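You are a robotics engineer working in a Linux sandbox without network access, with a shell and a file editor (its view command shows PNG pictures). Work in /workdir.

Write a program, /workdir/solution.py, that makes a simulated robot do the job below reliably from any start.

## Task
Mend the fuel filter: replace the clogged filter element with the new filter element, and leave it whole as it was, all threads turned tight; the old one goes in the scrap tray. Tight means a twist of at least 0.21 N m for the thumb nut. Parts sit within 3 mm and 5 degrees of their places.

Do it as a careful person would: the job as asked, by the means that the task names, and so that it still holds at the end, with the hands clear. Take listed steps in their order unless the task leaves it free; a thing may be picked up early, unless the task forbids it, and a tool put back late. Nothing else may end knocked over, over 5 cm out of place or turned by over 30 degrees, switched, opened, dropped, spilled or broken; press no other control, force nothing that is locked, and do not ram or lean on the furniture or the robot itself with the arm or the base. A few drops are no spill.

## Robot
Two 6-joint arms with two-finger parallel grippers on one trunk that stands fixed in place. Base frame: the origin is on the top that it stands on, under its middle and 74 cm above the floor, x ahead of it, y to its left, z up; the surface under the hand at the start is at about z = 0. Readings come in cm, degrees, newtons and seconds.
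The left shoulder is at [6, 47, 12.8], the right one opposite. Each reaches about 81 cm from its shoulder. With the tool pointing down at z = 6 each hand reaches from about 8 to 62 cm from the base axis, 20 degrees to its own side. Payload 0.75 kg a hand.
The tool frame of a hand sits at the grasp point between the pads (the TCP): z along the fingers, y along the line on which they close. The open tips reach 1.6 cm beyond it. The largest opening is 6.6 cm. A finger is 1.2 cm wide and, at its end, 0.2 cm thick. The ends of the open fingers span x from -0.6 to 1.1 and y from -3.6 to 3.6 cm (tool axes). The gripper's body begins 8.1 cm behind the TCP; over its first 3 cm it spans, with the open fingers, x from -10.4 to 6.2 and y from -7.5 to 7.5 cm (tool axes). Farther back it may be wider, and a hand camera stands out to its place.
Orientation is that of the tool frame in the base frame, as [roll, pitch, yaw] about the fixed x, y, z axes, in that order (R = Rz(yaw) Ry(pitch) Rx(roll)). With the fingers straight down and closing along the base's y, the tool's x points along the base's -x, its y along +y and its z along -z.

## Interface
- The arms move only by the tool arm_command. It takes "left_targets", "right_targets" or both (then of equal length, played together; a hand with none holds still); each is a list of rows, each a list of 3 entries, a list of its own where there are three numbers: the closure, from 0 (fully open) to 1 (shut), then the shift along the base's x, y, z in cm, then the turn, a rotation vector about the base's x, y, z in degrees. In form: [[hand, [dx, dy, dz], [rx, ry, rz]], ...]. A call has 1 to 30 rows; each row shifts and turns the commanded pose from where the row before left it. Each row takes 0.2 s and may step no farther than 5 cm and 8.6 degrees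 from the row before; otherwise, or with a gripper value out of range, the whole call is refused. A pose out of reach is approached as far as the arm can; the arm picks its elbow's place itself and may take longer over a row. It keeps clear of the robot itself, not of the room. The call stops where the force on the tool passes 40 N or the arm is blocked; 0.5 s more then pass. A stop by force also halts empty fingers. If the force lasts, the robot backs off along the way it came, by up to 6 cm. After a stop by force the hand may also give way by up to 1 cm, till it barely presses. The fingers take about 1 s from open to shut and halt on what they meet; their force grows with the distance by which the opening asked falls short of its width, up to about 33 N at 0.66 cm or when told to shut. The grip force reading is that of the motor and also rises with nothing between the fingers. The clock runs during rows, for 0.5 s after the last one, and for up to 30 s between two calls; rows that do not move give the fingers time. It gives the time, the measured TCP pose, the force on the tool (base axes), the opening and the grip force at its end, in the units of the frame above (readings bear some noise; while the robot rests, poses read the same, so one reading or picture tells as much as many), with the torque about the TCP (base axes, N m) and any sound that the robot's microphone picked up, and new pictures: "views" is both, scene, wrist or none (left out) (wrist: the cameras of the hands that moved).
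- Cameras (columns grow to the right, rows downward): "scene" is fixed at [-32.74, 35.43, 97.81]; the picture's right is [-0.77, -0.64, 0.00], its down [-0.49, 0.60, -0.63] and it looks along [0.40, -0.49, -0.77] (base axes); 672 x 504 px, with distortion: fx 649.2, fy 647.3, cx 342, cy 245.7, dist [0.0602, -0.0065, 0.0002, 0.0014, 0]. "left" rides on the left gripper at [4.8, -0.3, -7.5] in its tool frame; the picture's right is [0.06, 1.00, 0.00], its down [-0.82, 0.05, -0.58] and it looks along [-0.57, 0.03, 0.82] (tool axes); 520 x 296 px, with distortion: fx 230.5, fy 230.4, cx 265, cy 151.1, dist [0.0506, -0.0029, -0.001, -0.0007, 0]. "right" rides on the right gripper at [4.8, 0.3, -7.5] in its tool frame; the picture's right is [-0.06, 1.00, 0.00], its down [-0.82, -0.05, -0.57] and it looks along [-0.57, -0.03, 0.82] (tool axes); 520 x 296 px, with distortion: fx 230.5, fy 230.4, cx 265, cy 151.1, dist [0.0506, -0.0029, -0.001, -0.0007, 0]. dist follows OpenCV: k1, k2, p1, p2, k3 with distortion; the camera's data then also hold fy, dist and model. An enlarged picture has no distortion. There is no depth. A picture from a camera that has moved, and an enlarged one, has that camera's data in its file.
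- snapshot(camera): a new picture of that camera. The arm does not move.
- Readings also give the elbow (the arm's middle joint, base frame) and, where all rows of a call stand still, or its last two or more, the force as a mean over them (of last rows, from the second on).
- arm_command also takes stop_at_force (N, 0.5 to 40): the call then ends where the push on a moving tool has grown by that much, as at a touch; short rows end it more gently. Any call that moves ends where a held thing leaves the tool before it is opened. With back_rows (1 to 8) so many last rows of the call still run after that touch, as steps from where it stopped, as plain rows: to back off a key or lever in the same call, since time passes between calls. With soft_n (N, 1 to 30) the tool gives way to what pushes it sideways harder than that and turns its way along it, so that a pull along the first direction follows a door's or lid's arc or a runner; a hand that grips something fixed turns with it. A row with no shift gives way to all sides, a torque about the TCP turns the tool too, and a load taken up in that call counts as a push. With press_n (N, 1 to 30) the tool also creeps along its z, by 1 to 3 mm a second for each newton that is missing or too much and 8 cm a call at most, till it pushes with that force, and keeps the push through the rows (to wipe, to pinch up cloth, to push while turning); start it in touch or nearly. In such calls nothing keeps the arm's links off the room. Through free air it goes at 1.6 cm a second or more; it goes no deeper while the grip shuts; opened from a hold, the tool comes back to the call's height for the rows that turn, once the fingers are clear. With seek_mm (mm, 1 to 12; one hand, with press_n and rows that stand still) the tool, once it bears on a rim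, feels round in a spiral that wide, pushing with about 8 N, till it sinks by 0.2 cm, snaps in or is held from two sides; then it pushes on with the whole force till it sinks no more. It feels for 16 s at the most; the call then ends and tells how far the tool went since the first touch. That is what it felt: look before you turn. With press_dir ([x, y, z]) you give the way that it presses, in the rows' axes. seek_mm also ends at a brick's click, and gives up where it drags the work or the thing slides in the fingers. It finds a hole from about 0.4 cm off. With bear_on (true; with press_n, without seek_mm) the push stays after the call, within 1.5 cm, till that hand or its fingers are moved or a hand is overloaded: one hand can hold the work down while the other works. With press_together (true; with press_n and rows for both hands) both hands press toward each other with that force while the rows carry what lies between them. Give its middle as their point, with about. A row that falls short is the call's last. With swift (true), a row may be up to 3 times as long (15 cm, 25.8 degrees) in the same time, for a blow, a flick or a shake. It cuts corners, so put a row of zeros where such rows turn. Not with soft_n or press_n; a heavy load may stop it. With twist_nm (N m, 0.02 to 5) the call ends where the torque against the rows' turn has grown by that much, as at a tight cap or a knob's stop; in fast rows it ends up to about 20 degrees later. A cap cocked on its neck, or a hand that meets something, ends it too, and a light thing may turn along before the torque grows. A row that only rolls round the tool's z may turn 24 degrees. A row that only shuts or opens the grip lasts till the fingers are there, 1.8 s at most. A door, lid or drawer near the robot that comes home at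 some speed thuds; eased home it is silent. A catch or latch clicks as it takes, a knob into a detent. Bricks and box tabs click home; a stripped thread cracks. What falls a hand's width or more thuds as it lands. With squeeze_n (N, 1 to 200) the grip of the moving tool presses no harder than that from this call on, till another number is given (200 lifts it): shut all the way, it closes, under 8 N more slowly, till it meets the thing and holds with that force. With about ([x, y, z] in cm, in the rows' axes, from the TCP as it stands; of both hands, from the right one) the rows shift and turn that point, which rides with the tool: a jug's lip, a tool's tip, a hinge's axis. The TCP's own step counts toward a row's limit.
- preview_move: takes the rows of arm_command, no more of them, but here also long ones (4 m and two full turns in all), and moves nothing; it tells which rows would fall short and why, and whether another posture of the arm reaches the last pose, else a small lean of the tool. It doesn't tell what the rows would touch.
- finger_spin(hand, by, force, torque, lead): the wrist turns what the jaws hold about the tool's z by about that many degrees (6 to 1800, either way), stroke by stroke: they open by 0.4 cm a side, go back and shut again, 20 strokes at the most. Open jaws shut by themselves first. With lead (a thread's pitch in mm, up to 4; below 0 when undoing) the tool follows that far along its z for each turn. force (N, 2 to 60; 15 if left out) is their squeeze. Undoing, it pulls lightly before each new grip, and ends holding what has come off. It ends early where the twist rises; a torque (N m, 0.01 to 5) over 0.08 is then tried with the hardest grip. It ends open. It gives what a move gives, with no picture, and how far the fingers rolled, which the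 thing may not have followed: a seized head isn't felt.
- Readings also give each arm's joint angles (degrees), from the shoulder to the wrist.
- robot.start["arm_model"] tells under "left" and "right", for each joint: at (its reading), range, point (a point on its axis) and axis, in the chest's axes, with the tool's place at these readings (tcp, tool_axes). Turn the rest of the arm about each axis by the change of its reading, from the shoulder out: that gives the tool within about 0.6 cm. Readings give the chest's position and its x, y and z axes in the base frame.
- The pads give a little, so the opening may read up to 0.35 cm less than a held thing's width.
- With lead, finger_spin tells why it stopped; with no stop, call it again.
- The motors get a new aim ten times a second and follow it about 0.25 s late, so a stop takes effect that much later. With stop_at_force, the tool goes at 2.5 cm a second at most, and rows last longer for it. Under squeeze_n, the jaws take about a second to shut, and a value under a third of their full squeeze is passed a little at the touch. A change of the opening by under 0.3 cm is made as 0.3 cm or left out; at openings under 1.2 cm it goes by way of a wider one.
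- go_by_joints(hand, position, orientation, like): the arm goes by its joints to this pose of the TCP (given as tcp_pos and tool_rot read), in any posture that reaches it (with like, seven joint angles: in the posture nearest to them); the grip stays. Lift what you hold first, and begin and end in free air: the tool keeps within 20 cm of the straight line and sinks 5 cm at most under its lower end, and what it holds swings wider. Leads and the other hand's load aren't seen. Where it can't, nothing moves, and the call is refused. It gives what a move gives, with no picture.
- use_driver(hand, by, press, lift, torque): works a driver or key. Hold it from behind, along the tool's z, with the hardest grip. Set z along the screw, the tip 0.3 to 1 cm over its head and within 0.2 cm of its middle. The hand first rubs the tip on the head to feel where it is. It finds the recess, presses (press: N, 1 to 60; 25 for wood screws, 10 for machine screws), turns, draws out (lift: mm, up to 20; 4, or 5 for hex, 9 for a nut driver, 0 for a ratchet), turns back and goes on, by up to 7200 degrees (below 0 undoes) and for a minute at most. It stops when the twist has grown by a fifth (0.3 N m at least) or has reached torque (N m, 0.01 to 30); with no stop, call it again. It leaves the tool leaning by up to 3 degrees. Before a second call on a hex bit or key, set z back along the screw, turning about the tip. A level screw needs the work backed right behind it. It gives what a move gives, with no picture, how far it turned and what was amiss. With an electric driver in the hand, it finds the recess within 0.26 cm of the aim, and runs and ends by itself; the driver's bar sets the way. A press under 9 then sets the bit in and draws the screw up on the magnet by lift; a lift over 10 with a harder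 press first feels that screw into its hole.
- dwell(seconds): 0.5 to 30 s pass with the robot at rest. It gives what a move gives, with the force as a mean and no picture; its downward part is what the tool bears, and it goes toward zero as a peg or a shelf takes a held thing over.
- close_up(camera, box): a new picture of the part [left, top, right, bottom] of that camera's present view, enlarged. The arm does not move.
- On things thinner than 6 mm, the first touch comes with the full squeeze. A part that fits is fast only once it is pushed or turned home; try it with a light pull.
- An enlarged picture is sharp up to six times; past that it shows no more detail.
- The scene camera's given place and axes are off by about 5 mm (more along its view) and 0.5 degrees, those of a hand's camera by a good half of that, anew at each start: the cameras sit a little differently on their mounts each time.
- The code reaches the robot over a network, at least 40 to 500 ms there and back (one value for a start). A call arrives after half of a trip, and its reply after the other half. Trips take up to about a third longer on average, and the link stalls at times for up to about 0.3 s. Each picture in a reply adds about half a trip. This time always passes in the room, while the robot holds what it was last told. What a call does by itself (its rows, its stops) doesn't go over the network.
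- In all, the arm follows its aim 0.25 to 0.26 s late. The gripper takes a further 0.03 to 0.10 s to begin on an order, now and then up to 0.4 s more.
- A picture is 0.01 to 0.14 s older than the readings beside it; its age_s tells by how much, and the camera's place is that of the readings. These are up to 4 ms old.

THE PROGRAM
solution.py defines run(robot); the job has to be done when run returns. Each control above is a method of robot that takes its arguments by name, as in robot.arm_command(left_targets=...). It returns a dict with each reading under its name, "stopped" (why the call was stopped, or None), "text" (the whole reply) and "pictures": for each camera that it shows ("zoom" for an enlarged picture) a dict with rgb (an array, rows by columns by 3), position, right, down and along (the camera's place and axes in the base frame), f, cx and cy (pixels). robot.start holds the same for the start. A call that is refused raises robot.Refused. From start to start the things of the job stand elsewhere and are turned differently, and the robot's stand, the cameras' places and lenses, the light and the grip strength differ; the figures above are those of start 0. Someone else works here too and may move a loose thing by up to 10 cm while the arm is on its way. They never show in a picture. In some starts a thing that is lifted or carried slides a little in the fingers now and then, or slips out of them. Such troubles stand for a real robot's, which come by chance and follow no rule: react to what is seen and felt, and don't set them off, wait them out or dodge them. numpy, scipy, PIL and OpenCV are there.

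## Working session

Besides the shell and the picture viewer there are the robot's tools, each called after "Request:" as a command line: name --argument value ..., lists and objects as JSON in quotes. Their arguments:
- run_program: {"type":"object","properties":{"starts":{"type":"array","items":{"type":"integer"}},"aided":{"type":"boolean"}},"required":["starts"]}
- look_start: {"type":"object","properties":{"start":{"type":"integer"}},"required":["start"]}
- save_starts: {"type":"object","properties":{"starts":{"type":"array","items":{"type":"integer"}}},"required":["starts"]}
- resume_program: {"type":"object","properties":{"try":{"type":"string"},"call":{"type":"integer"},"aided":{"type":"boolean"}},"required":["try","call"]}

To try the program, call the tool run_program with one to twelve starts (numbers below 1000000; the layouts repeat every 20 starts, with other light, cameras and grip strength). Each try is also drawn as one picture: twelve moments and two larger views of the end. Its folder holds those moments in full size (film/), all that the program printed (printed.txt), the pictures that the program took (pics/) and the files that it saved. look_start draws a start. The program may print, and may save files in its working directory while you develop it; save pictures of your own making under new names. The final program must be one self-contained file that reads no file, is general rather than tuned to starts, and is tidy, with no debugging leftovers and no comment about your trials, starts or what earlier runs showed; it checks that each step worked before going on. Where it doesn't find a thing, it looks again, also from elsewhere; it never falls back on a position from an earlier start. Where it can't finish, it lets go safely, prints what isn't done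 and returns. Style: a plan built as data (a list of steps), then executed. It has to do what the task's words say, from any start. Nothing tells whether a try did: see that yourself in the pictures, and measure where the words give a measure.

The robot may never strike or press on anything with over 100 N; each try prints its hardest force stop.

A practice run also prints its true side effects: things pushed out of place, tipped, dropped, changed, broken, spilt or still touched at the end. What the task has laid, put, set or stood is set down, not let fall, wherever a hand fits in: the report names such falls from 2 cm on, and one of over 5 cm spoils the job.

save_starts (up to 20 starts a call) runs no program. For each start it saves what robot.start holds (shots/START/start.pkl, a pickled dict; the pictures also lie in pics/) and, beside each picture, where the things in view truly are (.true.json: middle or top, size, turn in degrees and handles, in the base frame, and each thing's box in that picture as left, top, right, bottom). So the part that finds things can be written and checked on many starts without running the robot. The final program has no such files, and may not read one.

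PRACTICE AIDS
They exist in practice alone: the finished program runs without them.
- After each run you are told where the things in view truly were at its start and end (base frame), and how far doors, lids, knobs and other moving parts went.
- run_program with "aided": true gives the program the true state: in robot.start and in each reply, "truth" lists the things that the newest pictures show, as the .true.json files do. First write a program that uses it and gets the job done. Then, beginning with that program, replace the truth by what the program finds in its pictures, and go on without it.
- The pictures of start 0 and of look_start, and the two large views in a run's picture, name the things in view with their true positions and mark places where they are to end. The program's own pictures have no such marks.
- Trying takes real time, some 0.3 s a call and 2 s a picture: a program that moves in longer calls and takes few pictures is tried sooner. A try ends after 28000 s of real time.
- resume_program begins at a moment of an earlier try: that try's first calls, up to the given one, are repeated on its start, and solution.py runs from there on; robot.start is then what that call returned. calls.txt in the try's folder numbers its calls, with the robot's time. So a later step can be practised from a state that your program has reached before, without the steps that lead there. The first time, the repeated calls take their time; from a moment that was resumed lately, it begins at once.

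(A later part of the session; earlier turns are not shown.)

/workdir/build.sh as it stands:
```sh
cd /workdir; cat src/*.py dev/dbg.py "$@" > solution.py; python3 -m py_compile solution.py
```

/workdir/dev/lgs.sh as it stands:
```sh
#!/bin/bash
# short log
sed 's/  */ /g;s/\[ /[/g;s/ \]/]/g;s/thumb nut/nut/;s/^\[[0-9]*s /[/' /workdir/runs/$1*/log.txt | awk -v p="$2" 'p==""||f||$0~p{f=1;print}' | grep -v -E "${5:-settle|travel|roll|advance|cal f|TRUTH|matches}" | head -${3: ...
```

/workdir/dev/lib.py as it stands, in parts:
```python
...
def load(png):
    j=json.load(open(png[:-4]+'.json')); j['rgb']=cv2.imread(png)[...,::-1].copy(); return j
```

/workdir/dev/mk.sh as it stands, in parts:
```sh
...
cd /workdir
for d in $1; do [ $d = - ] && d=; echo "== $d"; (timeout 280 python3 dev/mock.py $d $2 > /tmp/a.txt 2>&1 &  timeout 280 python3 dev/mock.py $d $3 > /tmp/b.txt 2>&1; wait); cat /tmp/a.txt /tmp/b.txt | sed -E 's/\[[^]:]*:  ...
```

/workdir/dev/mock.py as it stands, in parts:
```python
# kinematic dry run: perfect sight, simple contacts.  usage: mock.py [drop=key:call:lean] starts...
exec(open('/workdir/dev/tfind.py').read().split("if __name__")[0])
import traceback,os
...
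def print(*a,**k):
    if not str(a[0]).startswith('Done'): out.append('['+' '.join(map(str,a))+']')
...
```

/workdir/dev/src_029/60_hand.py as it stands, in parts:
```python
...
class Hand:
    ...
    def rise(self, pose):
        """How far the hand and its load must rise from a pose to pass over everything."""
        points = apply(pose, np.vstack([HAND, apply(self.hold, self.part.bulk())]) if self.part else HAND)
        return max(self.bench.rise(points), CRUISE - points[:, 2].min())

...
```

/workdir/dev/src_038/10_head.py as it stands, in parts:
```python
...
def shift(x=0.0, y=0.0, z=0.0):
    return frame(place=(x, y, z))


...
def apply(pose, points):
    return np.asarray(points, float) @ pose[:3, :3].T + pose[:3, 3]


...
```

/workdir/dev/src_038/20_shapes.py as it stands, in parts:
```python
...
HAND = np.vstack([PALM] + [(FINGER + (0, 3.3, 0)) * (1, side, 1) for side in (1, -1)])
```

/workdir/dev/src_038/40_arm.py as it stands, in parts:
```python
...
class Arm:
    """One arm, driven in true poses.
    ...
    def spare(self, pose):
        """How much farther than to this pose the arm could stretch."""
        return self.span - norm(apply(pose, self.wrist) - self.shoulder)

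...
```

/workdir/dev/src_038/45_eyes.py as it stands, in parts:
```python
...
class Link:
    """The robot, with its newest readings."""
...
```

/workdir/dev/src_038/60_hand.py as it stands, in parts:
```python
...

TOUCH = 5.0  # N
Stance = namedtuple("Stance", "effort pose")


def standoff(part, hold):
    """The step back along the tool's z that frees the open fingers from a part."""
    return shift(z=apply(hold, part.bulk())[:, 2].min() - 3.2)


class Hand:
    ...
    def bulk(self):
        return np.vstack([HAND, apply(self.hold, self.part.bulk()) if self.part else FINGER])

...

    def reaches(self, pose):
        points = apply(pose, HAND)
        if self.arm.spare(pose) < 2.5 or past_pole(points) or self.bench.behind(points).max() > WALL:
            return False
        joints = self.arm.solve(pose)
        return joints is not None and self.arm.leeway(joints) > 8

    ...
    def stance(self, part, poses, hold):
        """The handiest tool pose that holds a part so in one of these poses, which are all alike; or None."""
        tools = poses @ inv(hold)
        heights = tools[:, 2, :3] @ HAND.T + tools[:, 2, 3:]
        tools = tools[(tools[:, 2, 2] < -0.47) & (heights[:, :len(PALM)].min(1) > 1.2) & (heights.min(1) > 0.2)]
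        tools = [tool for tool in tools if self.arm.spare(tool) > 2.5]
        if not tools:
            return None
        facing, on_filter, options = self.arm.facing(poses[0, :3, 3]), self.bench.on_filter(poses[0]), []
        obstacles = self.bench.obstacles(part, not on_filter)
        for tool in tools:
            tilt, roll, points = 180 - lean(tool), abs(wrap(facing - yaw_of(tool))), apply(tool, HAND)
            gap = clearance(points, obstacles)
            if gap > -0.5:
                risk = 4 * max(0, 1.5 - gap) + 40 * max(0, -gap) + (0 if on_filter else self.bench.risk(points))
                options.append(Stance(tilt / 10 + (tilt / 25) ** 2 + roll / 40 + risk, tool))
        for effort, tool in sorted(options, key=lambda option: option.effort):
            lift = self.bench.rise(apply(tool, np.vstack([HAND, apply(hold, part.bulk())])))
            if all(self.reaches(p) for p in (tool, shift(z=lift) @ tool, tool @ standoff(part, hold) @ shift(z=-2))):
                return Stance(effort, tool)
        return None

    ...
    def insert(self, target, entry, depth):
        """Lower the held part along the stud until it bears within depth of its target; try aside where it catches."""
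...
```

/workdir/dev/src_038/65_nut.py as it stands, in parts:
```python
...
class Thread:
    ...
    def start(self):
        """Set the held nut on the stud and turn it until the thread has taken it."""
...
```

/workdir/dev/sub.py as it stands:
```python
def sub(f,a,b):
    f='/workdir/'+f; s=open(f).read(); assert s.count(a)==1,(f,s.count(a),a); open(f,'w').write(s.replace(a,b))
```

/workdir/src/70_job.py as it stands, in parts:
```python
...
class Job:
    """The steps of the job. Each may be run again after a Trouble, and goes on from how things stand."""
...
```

```bash
cd /workdir && head -c 900 dev/feas.py; echo; python3 - <<'E'
import sys; sys.path.insert(0,'/workdir/dev')
from sub import sub
sub('dev/mock.py',"s.T=T\n","""s.T=T
        if os.environ.get('AT'):
            d=np.array(eval(os.environ['AT']),float)-T['thumb nut']['centre'][:2]
            for t in T.values():
                for k in('centre','top'):
                    if k in t: t[k]=[t[k][0]+d[0],t[k][1]+d[1],t[k][2]]
""")
E
cat > dev/at.sh <<'E'
#!/bin/bash
# at.sh "x,y:start ..."
cd /workdir
printf '%s\n' $1 | xargs -P2 -I{} bash -c 'a={}; echo "${a%:*} $(AT=${a%:*} timeout 200 python3 dev/mock.py ${a#*:} 2>&1 | sed -E "s/ [0-9]+ calls [0-9]+ pics,//" | cut -c1-330)"'
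E
chmod +x dev/at.sh; dev/at.sh "12,5:2 12,15:9 12,-20:1 17,5:4 17,15:6 22,-5:3 22,15:1 27,15:11 27,-25:1 32,0:1 32,-15:11 37,5:2 37,-10:12 32,15:17 12,-5:5 13,-15:19 13,15:19 28,5:19 28,-15:19 28,20:19 18,-5:19 33,10:19 8,-15:2 8,15:19"
```

```text
# feas.py state.pkl key lean [n] : where a first grip exists
import glob,json,pickle,os,sys,time
os.chdir('/tmp'); exec(''.join(open(f).read() for f in sorted(glob.glob('/workdir/src/*.py'))+['/workdir/dev/dbg.py'])); os.chdir('/workdir'); print=_print
class Rb: start={}; Refused=Exception
def cases(job,key,leans,n,seed=0):
    rng=np.random.default_rng(seed); b=job.bench; p=b.parts[key]; p.state=LOST; F=b.filter[:3,3]; ob=b.obstacles(); out=[]
    while len(out)<n:
        spot=F+(-4,0,0)+rng.normal(0,14,3)*(1,1,0); l=leans[rng.integers(len(leans))]
        pose=shift(*spot[:2],b.floor(spot))@turn(z=rng.uniform(0,360))@p.postures(l,360)[0]
        pts=apply(pose,np.vstack([Lathe.spun(c,np.arange(12)*np.pi/6) for c in p.shape.corners]))
        if clearance(pts,ob)<0.05 or spot[0]<F[0]-27 or spot[0]>F[0]+15 or len({b.floor(x) for x in pts})>1: continue
        out.append((spot,l,pose))
 
12,5 2 755s leaflet 8.1 pole 0.0 cpu 11 call (-2,18) l0 (-6,27) l0 (15,28) calr r10 l0 l0
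12,-20 1 713s leaflet 9.0 pole 0.0 cpu 10 calr (27,-15) r0 (-3,-26) r0 (15,2) r0 r0 r0
17,5 4 697s leaflet 9.0 pole 0.0 cpu 9 call (4,15) l0 (4,26) l0 (20,24) l20 l0 l0
12,15 9 332s leaflet 9.0 pole 0.0 cpu 33 call (0,26) l0 (16,0) l0 (15,34) [put the new element in: no hand can move the new element] [put the new element in: no hand can move the new element] [put the new element in: no hand can move the new element] [put the new element in: no hand can move the new element] [put the new element in: n
17,15 6 711s leaflet 9.0 pole 0.0 cpu 9 call (4,26) l0 (28,6) l0 (20,34) l0 l0 l0
22,-5 3 747s leaflet 9.0 pole 0.0 cpu 11 calr (21,-21) r0 (10,-16) call l20 (25,18) r10 r0 r0
22,15 1 706s leaflet 9.0 pole 0.0 cpu 9 call (16,0) l0 (9,24) l0 (25,38) l20 l0 l0
27,15 11 701s leaflet 9.0 pole 0.0 cpu 9 call (16,3) l0 (15,26) l0 (30,38) l20 l0 l0
32,0 1 85s leaflet 9.0 pole 0.0 cpu 1 calr [unscrew the thumb nut: the right hand cannot get at the thumb nut] [unscrew the thumb nut: the right hand cannot get at the thumb nut] [unscrew the thumb nut: the right hand cannot get at the thumb nut] [unscrew the thumb nut: the right hand cannot get at the thumb nut] [unscrew the thumb n
27,-25 1 701s leaflet 7.9 pole 0.0 cpu 9 calr (42,-20) r0 (15,-14) r0 (30,-2) r0 r0 r0
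37,5 2 107s leaflet 9.0 pole 0.0 cpu 2 call calr [unscrew the thumb nut: the left hand cannot get at the thumb nut] [unscrew the thumb nut: the left hand cannot get at the thumb nut] [unscrew the thumb nut: the left hand cannot get at the thumb nut] [unscrew the thumb nut: the left hand cannot get at the thumb nut] [unscrew the thumb
32,-15 11 689s leaflet 9.0 pole 0.0 cpu 9 calr (27,-30) r0 (20,-4) r20 (35,4) r0 r0 r0
32,15 17 695s leaflet 9.0 pole 0.0 cpu 8 call (20,26) l0 (18,18) l0 (35,34) l0 l0 l0
37,-10 12 788s leaflet 9.0 pole 0.0 cpu 16 calr (22,-16) r0 (42,-26) call r0 (24,0) l0 (40,12) r0 r0 r0
12,-5 5 740s leaflet 9.0 pole 0.0 cpu 11 calr (14,-21) r0 (21,-16) call l10 (15,18) r0 r0 r0
13,-15 19 721s leaflet 9.0 pole 0.0 cpu 9 calr (24,-3) r0 (26,-26) r0 (10,-34) r0 r0 r0
13,15 19 703s leaflet 9.0 pole 0.0 cpu 9 call (0,24) l0 (24,27) l0 (10,-4) l0 l0 l0
28,5 19 731s leaflet 9.0 pole 0.0 cpu 10 call (40,15) l0 (14,12) calr r20 (25,-18) l0 l0 l0
28,-15 19 699s leaflet 9.0 pole 0.0 cpu 9 calr (12,-15) r0 (40,-26) r0 (25,-38) r0 r0 r0
28,20 19 698s leaflet 9.0 pole 0.0 cpu 9 call (40,30) l0 (12,20) l0 (25,-1) l0 l0 l0
18,-5 19 729s leaflet 9.0 pole 0.0 cpu 10 calr (30,-16) r0 (32,-8) r0 (15,-28) r20 r0 r0
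33,10 19 697s leaflet 9.0 pole 0.0 cpu 9 call (18,15) l0 (18,4) l30 (30,-10) l0 l0 l0
8,-15 2 698s leaflet 9.0 pole 0.1 cpu 10 calr (-3,-27) r0 (-8,-18) r0 (11,4) r0 r0 r0
8,15 19 833s leaflet 9.0 pole 0.0 cpu 23 call (-8,20) l0 (21,24) l0 (21,6) calr r20 (5,-8) l0 l0 l0
```

```bash
cd /workdir && dev/at.sh "32,5:2 32,-5:11 22,0:6 17,0:6 12,0:2 37,10:2 37,-10:11 27,0:6 42,15:2 42,-15:12 28,0:19 33,5:19 23,0:19 38,10:19 22,-2:10 47,-20:12" | cut -c1-210; python3 - <<'E'
import pickle,glob,numpy as np
exec(''.join(open(f).read() for f in sorted(glob.glob('/workdir/src/*.py'))))
class R: start=pickle.load(open('/workdir/shots/0/start.pkl','rb'))
a=Arm(Link(R),'left'); print(a.shoulder,a.span,a.wrist,a.limits)
E
```

```text
32,-5 11 729s leaflet 9.0 pole 0.0 cpu 11 calr (26,-20) r0 (16,-10) call l30 (35,18) r10 r0 r0
32,5 2 751s leaflet 9.0 pole 0.0 cpu 11 call calr (20,15) l0 (16,0) l10 (35,28) r30 l0 l0
22,0 6 755s leaflet 9.0 pole 0.0 cpu 11 call calr (10,10) l0 (9,21) l10 (25,20) r10 l0 l0
17,0 6 757s leaflet 9.0 pole 0.0 cpu 11 call calr (4,15) l0 (4,26) l0 (20,20) r0 l0 l0
12,0 2 746s leaflet 9.0 pole 0.0 cpu 11 calr (4,-15) r0 (22,-10) call l0 (15,22) r0 r0 r0
37,10 2 805s leaflet 9.0 pole 0.0 cpu 16 call calr (22,3) l0 (24,20) l0 (40,32) r0 (21,-8) l20 l0 l0
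37,-10 11 804s leaflet 9.0 pole 0.0 cpu 17 calr (34,-26) r0 (22,-16) call r0 (24,0) l0 (40,12) r0 r0 r0
42,15 2 804s leaflet 9.0 pole 0.0 cpu 16 call calr (30,4) l0 (30,26) l0 (45,38) r20 (38,2) l10 l0 l0
42,-15 12 752s leaflet 9.0 pole 0.0 cpu 13 calr (32,-27) r0 (30,-4) call r40 (45,8) r0 r0 r0
28,0 19 104s leaflet 9.0 pole 0.0 cpu 2 calr call [unscrew the thumb nut: the right hand cannot get at the thumb nut] [unscrew the thumb nut: the right hand cannot get at the thumb nut] [unscrew the thumb nut: 
27,0 6 518s leaflet 9.0 pole 0.0 cpu 53 call calr (15,10) l10 (14,2) l10 (30,22) r10 l10 [start the thumb nut on its thread: no hand can move the thumb nut] [start the thumb nut on its thread: no hand can move 
33,5 19 735s leaflet 9.0 pole 0.0 cpu 10 call (18,0) l0 (20,14) calr r30 (30,-14) l10 l0 l0
23,0 19 752s leaflet 9.0 pole 0.0 cpu 12 calr (36,-9) r0 (10,-8) r10 (20,-20) call l10 r0 r0
38,10 19 741s leaflet 9.0 pole 0.0 cpu 10 call (22,8) l0 (48,22) calr l30 (35,-10) l0 l0 l0
47,-20 12 325s leaflet 9.0 pole 0.0 cpu 5 calr (34,-30) r0 (34,-10) [put the clogged element in the scrap tray: the left hand cannot look at [ 47. -20.  10.]] [put the clogged element in the scrap tray: the lef
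22,-2 10 736s leaflet 9.0 pole 0.0 cpu 11 calr (34,-12) r0 (10,-14) call l10 (25,20) r0 r0 r0
[ 5.98119952 47.01239624 12.8       ] 60.58540270814238 [-6.44759964e-03 -2.23139869e-03 -1.99729155e+01] [[-175.  175.]
 [-104.   70.]
 [   2.  178.]
 [-175.  175.]
 [  10.  126.]
 [-175.  175.]]
```

View /workdir/runs/041_start1019/film.png

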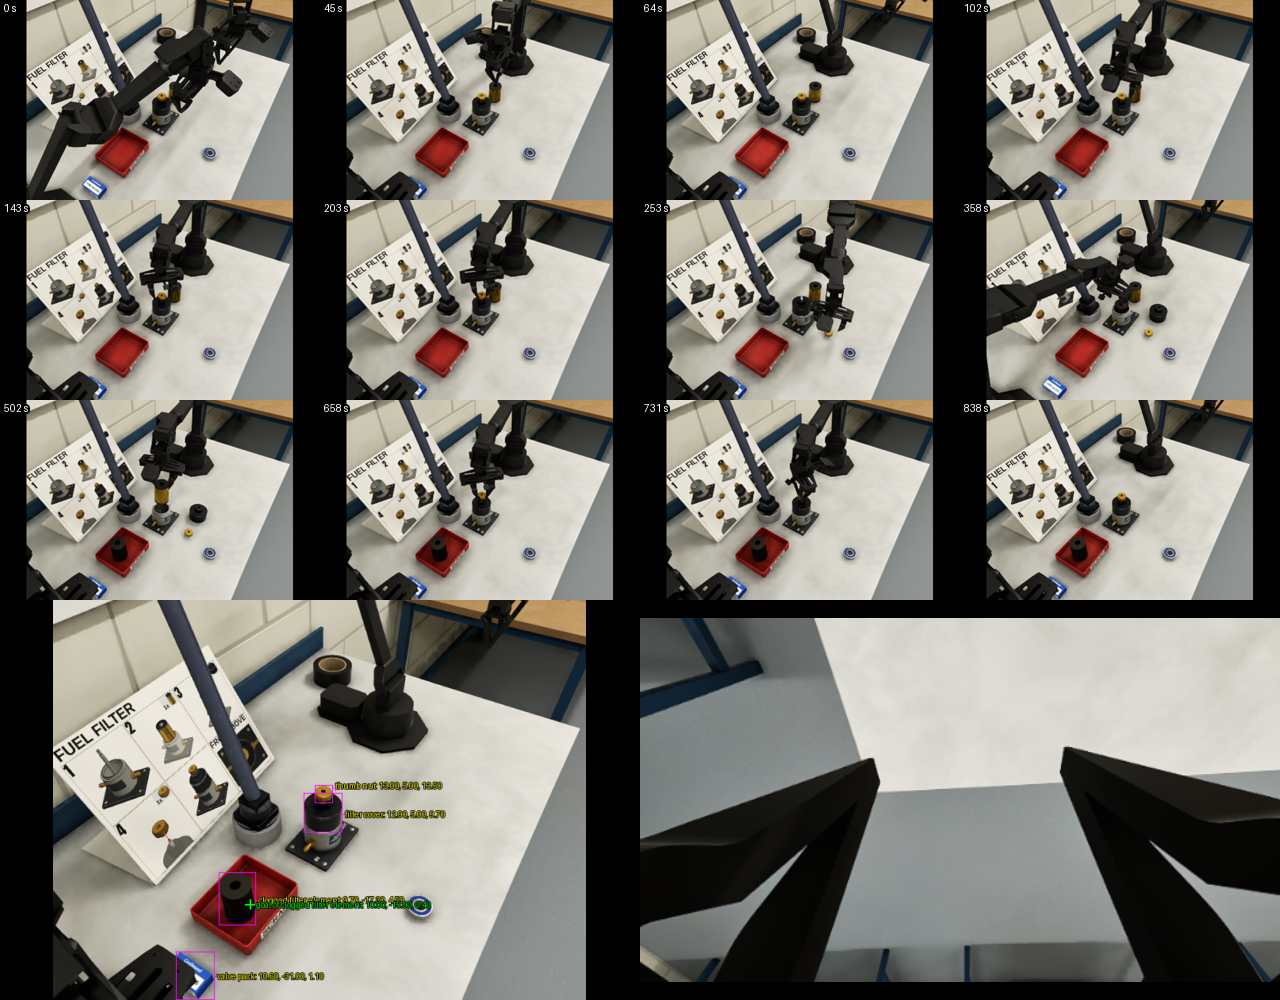

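```bash
cd /workdir && python3 - <<'E'
import sys; sys.path.insert(0,'/workdir/dev')
from sub import sub
sub('src/60_hand.py','''TOUCH = 5.0  # N
''','''TOUCH = 5.0  # N
EASY, STRETCHED = 2.5, 0.9  # the reach that an arm keeps in hand: as a rule, and over a part as a last resort
''')
sub('src/60_hand.py','''    def reaches(self, pose):
        points = apply(pose, HAND)
        if self.arm.spare(pose) < 2.5 or''','''    def reaches(self, pose, spare=EASY):
        points = apply(pose, HAND)
        if self.arm.spare(pose) < spare or''')
sub('src/60_hand.py','if self.arm.spare(tool) > 2.5]','if self.arm.spare(tool) > EASY]')
sub('src/60_hand.py','''        for effort, tool in sorted(options, key=lambda option: option.effort):
            lift = self.bench.rise(apply(tool, np.vstack([HAND, apply(hold, part.bulk())])))
            if all(self.reaches(p) for p in (tool, shift(z=lift) @ tool, tool @ standoff(part, hold) @ shift(z=-2))):
                return Stance(effort, tool)
''','''        for spare, (effort, tool) in product((EASY, STRETCHED), sorted(options, key=lambda option: option.effort)):
            lift = self.bench.rise(apply(tool, np.vstack([HAND, apply(hold, part.bulk())])))
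            way = tool, shift(z=lift) @ tool, tool @ standoff(part, hold) @ shift(z=-2)
            if all(self.reaches(pose, spare) for pose in way):
                return Stance(effort + 12 * (EASY - spare), tool)
''')
E
cat > dev/t9.py <<'E'
_nearest=Job.nearest
def _far(self,point): return self.hands[1] if self.main is None else _nearest(self,point)
Job.nearest=_far
E
dev/at.sh "27,0:6 28,0:19 37,5:2 42,10:12 27,5:1 12,-10:0" | cut -c1-210; ./build.sh dev/t9.py
```

```text
28,0 19 752s leaflet 9.0 pole 0.0 cpu 18 calr call (14,-6) r10 (42,-14) r10 (25,-20) l10 r10 r0
27,0 6 745s leaflet 9.0 pole 0.0 cpu 18 call calr (15,10) l10 (14,2) l10 (30,22) r10 l10 l0
37,5 2 750s leaflet 9.0 pole 0.0 cpu 18 call calr (24,15) l10 (22,3) l10 (40,28) r30 l10 l0
42,10 12 808s leaflet 9.0 pole 0.0 cpu 22 call calr (27,4) l10 (30,21) l10 (45,30) r0 (24,-6) l10 l10 l0
27,5 1 748s leaflet 9.0 pole 0.0 cpu 8 call calr (15,16) l0 (14,2) l0 (30,28) r20 l0 l0
12,-10 0 687s leaflet 9.0 pole 0.0 cpu 7 calr (0,-21) r0 (26,-20) r20 (15,10) r0 r0 r0
```

Request:
run_program --starts '[19,39,59]' --aided true

```text
start 19: the program ran to its end; ended at 887 s after 478 calls; force stops 0; side effects: none; picture: runs/042_start19/film.png
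truly, at the start (base frame, cm): new filter element middle [11.2, 18.9, 4.1], turned -102.0 degrees; filter cover middle [13.0, 5.0, 9.7], turned 90.0 degrees; thumb nut middle [13.0, 5.0, 13.5], turned 90.0 degrees; scrap top [10.0, -16.0, 0.4], turned 90.0 degrees; ball bearing middle [36.6, 1.0, 0.7], turned 83.0 degrees; scrap tray middle [10.0, -16.0, 1.8], turned 90.0 degrees; valve pack middle [10.6, -31.0, 1.1], turned 0.0 degrees
truly, at the end (base frame, cm): new filter element middle [13.0, 5.0, 5.9], turned -95.0 degrees; filter cover middle [13.1, 5.0, 9.7], turned 94.0 degrees; thumb nut middle [25.3, -3.6, 0.9], turned 82.0 degrees; clogged filter element middle [9.7, -14.6, 4.5], turned 92.0 degrees; scrap top [10.0, -16.0, 0.4], turned 90.0 degrees; valve pack middle [10.6, -31.0, 1.1], turned 0.0 degrees
put the new element in: the new element slipped out of the fingers
put the new element in: the new element slipped out of the fingers
put the new element in: the new element is not where it was
start the thumb nut on its thread: the right hand cannot bring the thumb nut to its place
start the thumb nut on its thread: the right hand cannot bring the thumb nut to its place
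start the thumb nut on its thread: the right hand cannot bring the thumb nut to its place
start the thumb nut on its thread: the right hand cannot bring the thumb nut to its place
start the thumb nut on its thread: the right hand cannot bring the thumb nut to its place
start the thumb nut on its thread: the right hand cannot bring the thumb nut to its place
Not done: start the thumb nut on its thread; turn the thumb nut tight

start 39: the program ran to its end; ended at 532 s after 240 calls; force stops 1, the hardest at 54 N; side effects: ws scrap was pushed out of place; picture: runs/042_start39/film.png
truly, at the start (base frame, cm): new filter element middle [11.2, 18.9, 4.1], turned -102.0 degrees; filter cover middle [13.0, 5.0, 9.7], turned 90.0 degrees; thumb nut middle [13.0, 5.0, 13.5], turned 90.0 degrees; scrap top [10.0, -16.0, 0.4], turned 90.0 degrees; ball bearing middle [36.6, 1.0, 0.7], turned 83.0 degrees; scrap tray middle [10.0, -16.0, 1.8], turned 90.0 degrees
truly, at the end (base frame, cm): new filter element middle [11.2, 18.9, 4.1], turned -102.0 degrees; filter cover middle [13.0, 5.0, 9.7], turned 90.0 degrees; thumb nut middle [14.7, -13.3, 0.9], turned 12.0 degrees; scrap top [9.1, -21.9, 0.4], turned 83.0 degrees; duct tape middle [-19.0, 60.0, 2.4], turned 150.0 degrees; valve pack middle [10.3, -31.5, 1.1], turned -7.0 degrees; scrap tray middle [9.1, -21.9, 1.8], turned 83.0 degrees
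unscrew the thumb nut: the thumb nut slipped out of the fingers
set the thumb nut aside: the fingers met something on their way to the thumb nut
set the thumb nut aside: the fingers met something on their way to the thumb nut
set the thumb nut aside: the left arm did not get to [28. 47. 32.]
set the thumb nut aside: the left arm was stopped
set the thumb nut aside: the left arm did not get to [28. 47. 32.]
set the thumb nut aside: the left arm cannot reach [28. 47. 32.]
take the hands away: the left arm cannot reach [28. 47. 32.]
take the hands away: the left arm cannot reach [28. 47. 32.]
take the hands away: the left arm cannot reach [28. 47. 32.]
take the hands away: the left arm cannot reach [28. 47. 32.]
take the hands away: the left arm cannot reach [28. 47. 32.]
take the hands away: the left arm cannot reach [28. 47. 32.]
Not done: set the thumb nut aside; set the cover aside; put the clogged element in the scrap tray; put the new element in; put the cover on; start the thumb nut on its thread; turn the thumb nut tight; take the hands away

start 59: the program ran to its end; ended at 802 s after 442 calls; force stops 0; side effects: none; picture: runs/042_start59/film.png
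truly, at the start (base frame, cm): new filter element middle [11.2, 18.9, 4.1], turned -102.0 degrees; filter cover middle [13.0, 5.0, 9.7], turned 90.0 degrees; thumb nut middle [13.0, 5.0, 13.5], turned 90.0 degrees; scrap top [10.0, -16.0, 0.4], turned 90.0 degrees; valve pack middle [10.6, -31.0, 1.1], turned 0.0 degrees; ball bearing middle [36.6, 1.0, 0.7], turned 83.0 degrees
truly, at the end (base frame, cm): new filter element middle [13.0, 4.9, 5.9], turned -88.0 degrees; filter cover middle [13.0, 5.0, 9.7], turned 92.0 degrees; thumb nut middle [25.4, -3.6, 0.9], turned 79.0 degrees; clogged filter element middle [9.7, -14.6, 4.5], turned 92.0 degrees; scrap top [10.0, -15.9, 0.4], turned 90.0 degrees; valve pack middle [10.6, -31.0, 1.1], turned 0.0 degrees
start the thumb nut on its thread: the right hand cannot bring the thumb nut to its place
start the thumb nut on its thread: the right hand cannot bring the thumb nut to its place
start the thumb nut on its thread: the right hand cannot bring the thumb nut to its place
start the thumb nut on its thread: the right hand cannot bring the thumb nut to its place
start the thumb nut on its thread: the right hand cannot bring the thumb nut to its place
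start the thumb nut on its thread: the right hand cannot bring the thumb nut to its place
Not done: start the thumb nut on its thread; turn the thumb nut tight
```

```bash
cd /workdir && dev/lgs.sh 042_start39 'comes off True' 75 215 'settle|roll|cal f'
```

```text
[#146] comes off True 16.24
[#147] STOPPED arm_command stopped in row 4 (right hand): the held thing left the tool; the commanded pose is now the measured one
[#147] SOUND heard thud
[#148] released nut 3 [12.88 5.41 16.41] lean 1 to 135
[#148] PRINT unscrew the nut: the thumb nut slipped out of the fingers
[#148] ===== set the nut aside
[#150] travel right [27.99 -47.01 32.] tilt 0 j6 0 err [-0.16 -0.03 0.01 0.29 0.49 0.31]
[#151] travel left [22.15 8. 31.5] tilt 0 j6 -91 err [0.06 -0.15 -0.17 -0.34 -0.3 -0.02]
[#152] TRUTH moved nut [13. 5. 13.5] -> [14.7 -13.3 0.9] tilt 180
[#152] TRUTH moved scrap [10. -16. 0.4] -> [9.5 -22.1 0.4] tilt None
[#152] TRUTH moved valve pack [10.6 -31. 1.1] -> [10.3 -31.5 1.1] tilt 0
[#152] TRUTH moved scrap tray [10. -16. 1.8] -> [9.5 -22.1 1.8] tilt 0
[#153] travel left [12.09 13.72 31.5] tilt 0 j6 1 err [0.06 -0.23 -0.17 0.45 -0.1 0.07]
[#155] travel left [4.71 4.81 31.5] tilt 0 j6 93 err [0.03 -0.08 0.03 0.23 0.57 -0.12]
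[#156] judge [13.64 0.72 6.27] lean 1 to -133 score 0.02 [0.11, 0.0, 0.15]
[#156] inspected nut [13.71 4.87 13.5] False true [14.7, -13.3, 0.9] tilt 180 yaw 12.0
[#157] travel left [11.26 15.27 22.] tilt 0 j6 1 err [0.16 -0.15 -0.08 0.19 -0.41 0.1]
[#158] matches [(0.84, [16.5, -12.3]), (0.4, [17.1, -27.9]), (0.26, [-17.4, 5.4])]
[#159] travel left [28.01 46.99 32.] tilt 0 j6 2 err [0.09 -0.32 -0.05 0.03 -0.18 -0.13]
[#163] travel right [6.64 -11.44 19.61] tilt 0 j6 95 err [-0.2 0.2 0.55 0.71 -0.1 0.12]
[#165] travel right [13.2 -20.97 19.61] tilt 0 j6 0 err [-0.03 -0.02 0.06 0.51 -0.07 -0.05]
[#167] travel right [23.73 -16.17 19.61] tilt 0 j6 -94 err [-0.08 0.23 0.05 -0.03 0.2 -0.12]
[#168] judge [14.54 -12.59 1.3] lean 179 to -81 score 0.68 [0.73, 0.84, 0.67]
[#168] judge [14.64 -12.68 1.3] lean 0 to 8 score 0.27 [0.44, 0.37, 0.36]
[#168] judge [14.53 -12.82 2.01] lean 90 to 116 score 0.24 [0.33, 0.28, 0.33]
[#168] inspected nut [15.6 -12.3 1.61] True [14.54 -12.59 1.3] lean 179 to -81 true [14.7, -13.3, 0.9] tilt 180 yaw 12.0
[#168] next move nut right grip tilt 140 w 3.1 to [27. 7.5 1.61] lean 90 to 90 STOP cpu 8.5
[#171] travel right [18.86 -12.42 6.71] tilt 40 j6 44 err [-0.06 -0.26 -0.36 -0.68 -0.03 -0.16]
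[#173] measure nut 2.5 True (0.78, [0.19, -0.16, -0.31, 0.19, -0.22, 0.05]) [14.72 -12.75 0.99] lean 179 to -81 true [14.7, -13.3, 0.9] tilt 180 yaw 12.0
[#180] measure nut 0.8 True (0.8, [-0.02, 0.03, -0.11, -0.02, 0.09, -0.02]) [14.7 -12.72 0.88] lean 179 to -81 true [14.7, -13.3, 0.9] tilt 180 yaw 12.0
[#183] advance -> 3.22 n 3 end [1.85 0.11 2.64] Fz [14, 18, 26] Fxy [7.6 0.2]
[#184] PRINT set the nut aside: the fingers met something on their way to the thumb nut
[#186] travel right [12.24 -22.4 22.] tilt 0 j6 0 err [-0.16 0.12 -0.26 -0.48 -0.18 0.67]
[#187] TRUTH moved scrap [9.5 -22. 0.4] -> [9.2 -21.9 0.4] tilt None
[#187] TRUTH moved scrap tray [9.5 -22. 1.8] -> [9.2 -21.9 1.8] tilt 0
[#187] matches [(0.37, [13.8, 3.0]), (0.34, [14.1, -14.4]), (0.24, [12.9, -27.9])]
[#188] travel right [27.99 -47.01 32.] tilt 0 j6 -1 err [0.02 -0.15 0.15 -0.29 -0.02 0.81]
[#189] matches [(0.88, [-15.0, 10.5]), (0.78, [15.6, -12.6]), (0.71, [-15.6, -17.7])]
[#191] travel right [6.03 -11.3 19.61] tilt 0 j6 95 err [-0.48 -0.1 -0.56 -0.1 0.35 0.45]
[#193] travel right [12.76 -20.72 19.61] tilt 0 j6 0 err [-0.01 -0.08 -0.29 -0.48 -0.45 0.31]
[#195] travel right [23.19 -15.72 19.61] tilt 0 j6 -94 err [0.11 -0.13 -0.18 -0.58 -0.56 0.16]
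[#196] judge [14.52 -12.62 1.3] lean 179 to -85 score 0.67 [0.68, 0.82, 0.66]
[#196] judge [14.27 -12.57 2.01] lean 89 to -86 score 0.27 [0.41, 0.35, 0.27]
[#196] judge [14.96 -13.01 2.01] lean 90 to -40 score 0.26 [0.26, 0.24, 0.3]
[#196] inspected nut [15. -12. 1.61] True [14.52 -12.62 1.3] lean 179 to -85 true [14.7, -13.3, 0.9] tilt 180 yaw 12.0
[#196] next move nut right grip tilt 140 w 3.1 to [27. 7.5 1.61] lean 90 to 90 STOP cpu 8.8
[#199] travel right [18.84 -12.42 6.7] tilt 40 j6 44 err [-0.09 -0.33 -0.56 -0.23 -0.13 0.]
[#201] measure nut 2.5 True (0.77, [0.19, -0.11, -0.33, 0.18, -0.32, 0.08]) [14.71 -12.73 0.97] lean 179 to -85 true [14.7, -13.3, 0.9] tilt 180 yaw 12.0
[#208] measure nut 0.8 True (0.81, [-0.02, -0.04, -0.08, 0.51, 0.1, -0.02]) [14.69 -12.77 0.88] lean 179 to -85 true [14.7, -13.3, 0.9] tilt 180 yaw 12.0
[#210] advance -> 3.15 n 2 end [1.94 0.14 2.48] Fz [0, 9] Fxy [2.5 -1.2]
[#211] PRINT set the nut aside: the fingers met something on their way to the thumb nut
[#213] travel right [12.22 -22.44 22.] tilt 0 j6 1 err [-0.04 0.03 -0.12 -0.4 -0.42 0.06]
[#214] matches [(0.36, [13.8, 3.3]), (0.34, [14.1, -16.5]), (0.31, [15.6, -12.6])]
[#215] travel right [27.99 -47.01 32.] tilt 0 j6 0 err [-0.37 0.03 -0.01 -0.01 0.16 0.16]
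[#216] matches [(0.88, [-15.0, 10.5]), (0.8, [14.1, -11.1]), (0.71, [-15.6, -17.7])]
[#218] travel left [-4.38 12.47 17.99] tilt 20 j6 -98 err [-0.15 -0.16 -0.54 0.03 -0.08 0.46]
[#220] travel left [-11.27 18.22 19.61] tilt 0 j6 1 err [-0.09 -0.44 -0.24 0.02 -0.47 0.13]
[#222] travel left [-22.69 16.4 19.61] tilt 0 j6 93 err [0.33 -0.37 0.32 0.22 0.25 0.64]
[#223] TRUTH moved leaflet [-18.5 -1.6 13.3] -> [-24.2 -3.6 15.4] tilt 16
[#223] judge [-16.84 11.93 1.61] lean 90 to -0 score 0.33 [0.43, 0.18, 0.42]
[#223] judge [-16.54 11.17 1.61] lean 90 to 37 score 0.21 [0.33, 0.11, 0.16]
[#223] judge [-16.63 11.2 1.61] lean 90 to -105 score 0.13 [0.24, 0.12, 0.17]
[#223] inspected nut [-15.9 10.5 1.61] False true [14.7, -13.3, 0.9] tilt 180 yaw 12.0
[#224] TEXT ["left hand out of reach, approached as far as the arm can: row 8 (row 8: the arm would meet the robot's body; short by 1.4 cm and 2.0 degrees)"]
[#225] TEXT ["left hand out of reach, approached as far as the arm can: row 1 (row 1: the arm would meet the robot's body; short by 1.7 cm and 1.0 degrees)"]
[#226] TEXT ["left hand out of reach, approached as far as the arm can: row 1 (row 1: the arm would meet the robot's body; short by 1.3 cm and 1.0 degrees)"]
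[#227] TEXT ["left hand out of reach, approached as far as the arm can: row 1 (row 1: the arm would meet the robot's body; short by 0.6 cm and 1.0 degrees)"]
[#227] PRINT set the nut aside: the left arm did not get to [28. 47. 32.]
[#228] TEXT ["left hand out of reach, approached as far as the arm can: row 2 (row 2: the arm would meet the robot's body; short by 2.6 cm and 3.0 degrees)"]
[#230] STOPPED arm_command stopped in row 6 (left hand): the force on the tool passed its limit at 54 N (the readings are from after the stop); the commanded pose is now the measured one
[#230] PRINT set the nut aside: the left arm was stopped
[#231] TEXT ["left hand out of reach, approached as far as the arm can: row 11 (row 11: the arm would meet the robot's body; short by 2.0 cm and 3.0 degrees)"]
[#233] TEXT ['left hand out of reach, approached as far as the arm can: row 5 (row 5: joint 6 at its end (1 is at the shoulder); short by 2.1 cm and 1.0 degrees)']
[#234] PRINT set the nut aside: the left arm did not get to [28. 47. 32.]
[#234] PRINT set the nut aside: the left arm cannot reach [28. 47. 32.]
```

View /workdir/runs/042_start39/film.png

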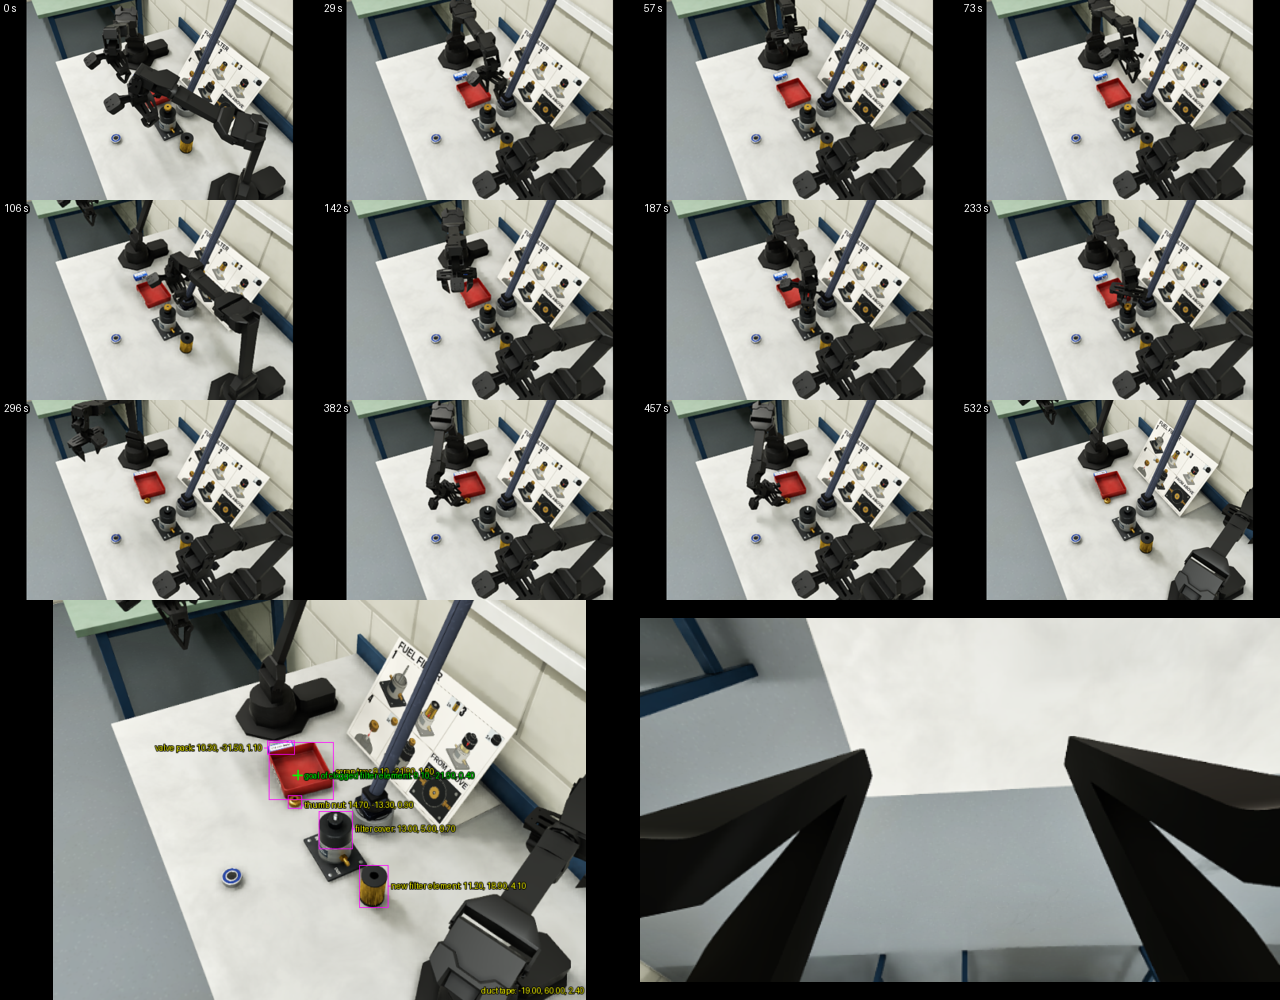

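```bash
cd /workdir && grep -B14 'comes off True' runs/042_start39/log.txt | sed 's/  */ /g' | cut -c1-150 | tail -11; grep -h -B3 'comes off True' runs/038_start24[2-5]/log.txt | grep 'roll -260' | sed 's/  */ /g' | cut -c1-150; python3 - <<'E'
import pickle,glob,json,numpy as np,os
rows=[]
for d in sorted(glob.glob('shots/*'),key=lambda s:int(s.split('/')[1])):
    s=pickle.load(open(d+'/start.pkl','rb')); p=s['pictures']['scene']; rows.append((int(d.split('/')[1]),round(p['along'][0],2),round(p['position'][0])))
print(rows)
E
```

```text
[255s #129] comes off False 15.31
[261s #133] settle [ 0.08 0. 0.19 0.23 -0.19 -0.17] F [ 0.7 2.9 -0.2]
[262s #134] closed thumb nut 3.01 30.9
[264s #135] roll -30 j6 114 [12.74 5.57 15.67] lean [0.01 0.31] F [1.5 5.7 1.4] Mz -0.06 w 3.03
[268s #136] roll -260 j6 -145 [13.06 5.65 15.77] lean [0.35 0.68] F [1.9 2.5 0.3] Mz -0.05 w 3.01
[270s #138] comes off False 15.83
[277s #142] settle [-0.03 -0.09 -0.3 -0.38 -0.2 0.29] F [-0.9 -3.6 -0.2]
[278s #143] closed thumb nut 3.1 30.7
[280s #144] roll -30 j6 114 [12.81 5.55 15.24] lean [ 0.08 -0.7 ] F [-0.9 -6.3 -0.1] Mz -0.07 w 3.1
[283s #145] roll -260 j6 -146 [13. 5.62 15.29] lean [ 0.45 -0.36] F [ 0.1 -2.6 1.9] Mz 0.0 w 3.08
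[285s #146] comes off True 16.24
[220s #123] roll -260 j6 146 [26.41 4.87 15.55] lean [-0.17 0.28] F [0.9 1.4 6.6] Mz -0.04 w 3.02
[208s #107] roll -260 j6 -145 [ 27.04 -14.85 15.59] lean [0.09 0.6 ] F [0.4 3.3 0.3] Mz -0.03 w 3.04
[268s #110] roll -260 j6 145 [26.8 4.79 15.69] lean [0.08 0.2 ] F [-2.4 2.5 -0.4] Mz -0.04 w 3.04
[238s #112] roll -260 j6 -147 [ 16.2 -15.2 15.66] lean [0.14 0.1 ] F [ 1.2 1.7 -0.1] Mz -0.01 w 3.09
[(0, np.float64(0.4), -33), (1, np.float64(0.12), 14), (2, np.float64(0.55), -20), (3, np.float64(0.4), -15), (4, np.float64(0.47), -15), (5, np.float64(0.4), -19), (6, np.float64(0.55), -28), (7, np.float64(0.45), -41), (8, np.float64(0.52), -34), (9, np.float64(0.63), -33), (10, np.float64(0.69), -27), (11, np.float64(0.34), -26), (12, np.float64(0.65), -55), (13, np.float64(0.64), -39), (14, np.float64(0.62), -50), (15, np.float64(0.69), -45), (16, np.float64(0.53), -38), (17, np.float64(0.5), -21), (18, np.float64(0.5), -26), (19, np.float64(-0.35), 44), (20, np.float64(0.26), -6), (21, np.float64(0.52), -17), (22, np.float64(0.25), 2), (23, np.float64(0.65), -63), (24, np.float64(0.44), -12), (25, np.float64(0.5), -29), (26, np.float64(0.52), -18), (27, np.float64(0.23), -3), (28, np.float64(0.66), -65), (29, np.float64(0.54), -20), (30, np.float64(0.35), -5), (31, np.float64(0.46), -14), (32, np.float64(0.65), -29), (33, np.float64(0.5), -21), (34, np.float64(0.63), -63), (35, np.float64(0.61), -38), (36, np.float64(0.34), -32), (37, np.float64(0.53), -22), (38, np.float64(0.33), -12), (39, np.float64(-0.31), 49)]
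```

```bash
cd /workdir && echo slips $(cat runs/0[23]*/log.txt runs/04*/log.txt 2>/dev/null | grep -c 'PRINT.*slipped'); grep -H 'TRUTH moved \(scrap \[\|valve\|ball\|leaflet\|duct\)' runs/*/log.txt | sed 's/  */ /g;s/runs.//;s/.log.txt//;s/TRUTH moved//' | python3 -c "
import sys,re,numpy as np
for l in sys.stdin:
    m=re.findall(r'\[([-\d. ]+)\]',l); a,b=[np.array(x.split(),float) for x in m[-2:]]
    if np.linalg.norm(a-b)>1: print(l.strip()[:130])
" | head -30
```

```text
slips 42
028_start0:[294s #166]  leaflet [40.6 -5.8 13.3] -> [44.6 -8.1 13.3] tilt 0
028_start0:[303s #170]  leaflet [44.6 -8.1 13.3] -> [38.2 -6.7 13.3] tilt 0
028_start0:[391s #205]  leaflet [38.2 -6.7 13.3] -> [38.9 -5. 13.3] tilt 0
042_start39:[308s #152]  scrap [ 10. -16. 0.4] -> [ 9.5 -22.1 0.4] tilt None
042_start39:[493s #223]  leaflet [-18.5 -1.6 13.3] -> [-24.2 -3.6 15.4] tilt 16
```

```bash
cd /workdir && python3 - <<'E'
import re,glob,numpy as np
first,later=[],[]
for f in sorted(glob.glob('runs/03[0-8]*/log.txt')+glob.glob('runs/042*/log.txt')):
    L=[l for l in open(f) if re.search(r'\]  tray \[',l)]
    tr=None; est=[]
    for l in L:
        m=re.search(r'tray \[([^\]]*)\] (\S+) \[(.*)\]',l); p=np.array(m[1].split(),float)[:2]; y=float(m[2]); t=eval('['+m[3]+']'); est.append((p,y))
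        if t[0] and tr is None: tr=(np.array(t[0][:2]),t[1])
    if tr:
        for i,(p,y) in enumerate(est): (later if i else first).append((np.linalg.norm(p-tr[0]),abs((y-tr[1]+90)%180-90),f[5:17]))
for n,a in(('first',first),('later',later)):
    print(n,len(a),[(round(float(d),1),y,f) for d,y,f in sorted(a)[-5:]],sorted([y for _,y,_ in a])[-8:])
E
```

```text
first 52 [(1.0, 0.0, '036_start222'), (1.1, 0.0, '033_start104'), (1.1, 15.0, '033_start102'), (1.2, 0.0, '033_start101'), (1.5, 0.0, '038_start245')] [0.0, 0.0, 0.0, 0.0, 0.0, 0.0, 0.0, 15.0]
later 53 [(1.3, 0.0, '035_start212'), (1.4, 0.0, '036_start236'), (1.4, 0.0, '036_start225'), (1.4, 0.0, '038_start245'), (1.7, 0.0, '036_start216')] [0.0, 0.0, 0.0, 0.0, 0.0, 0.0, 0.0, 0.0]
```

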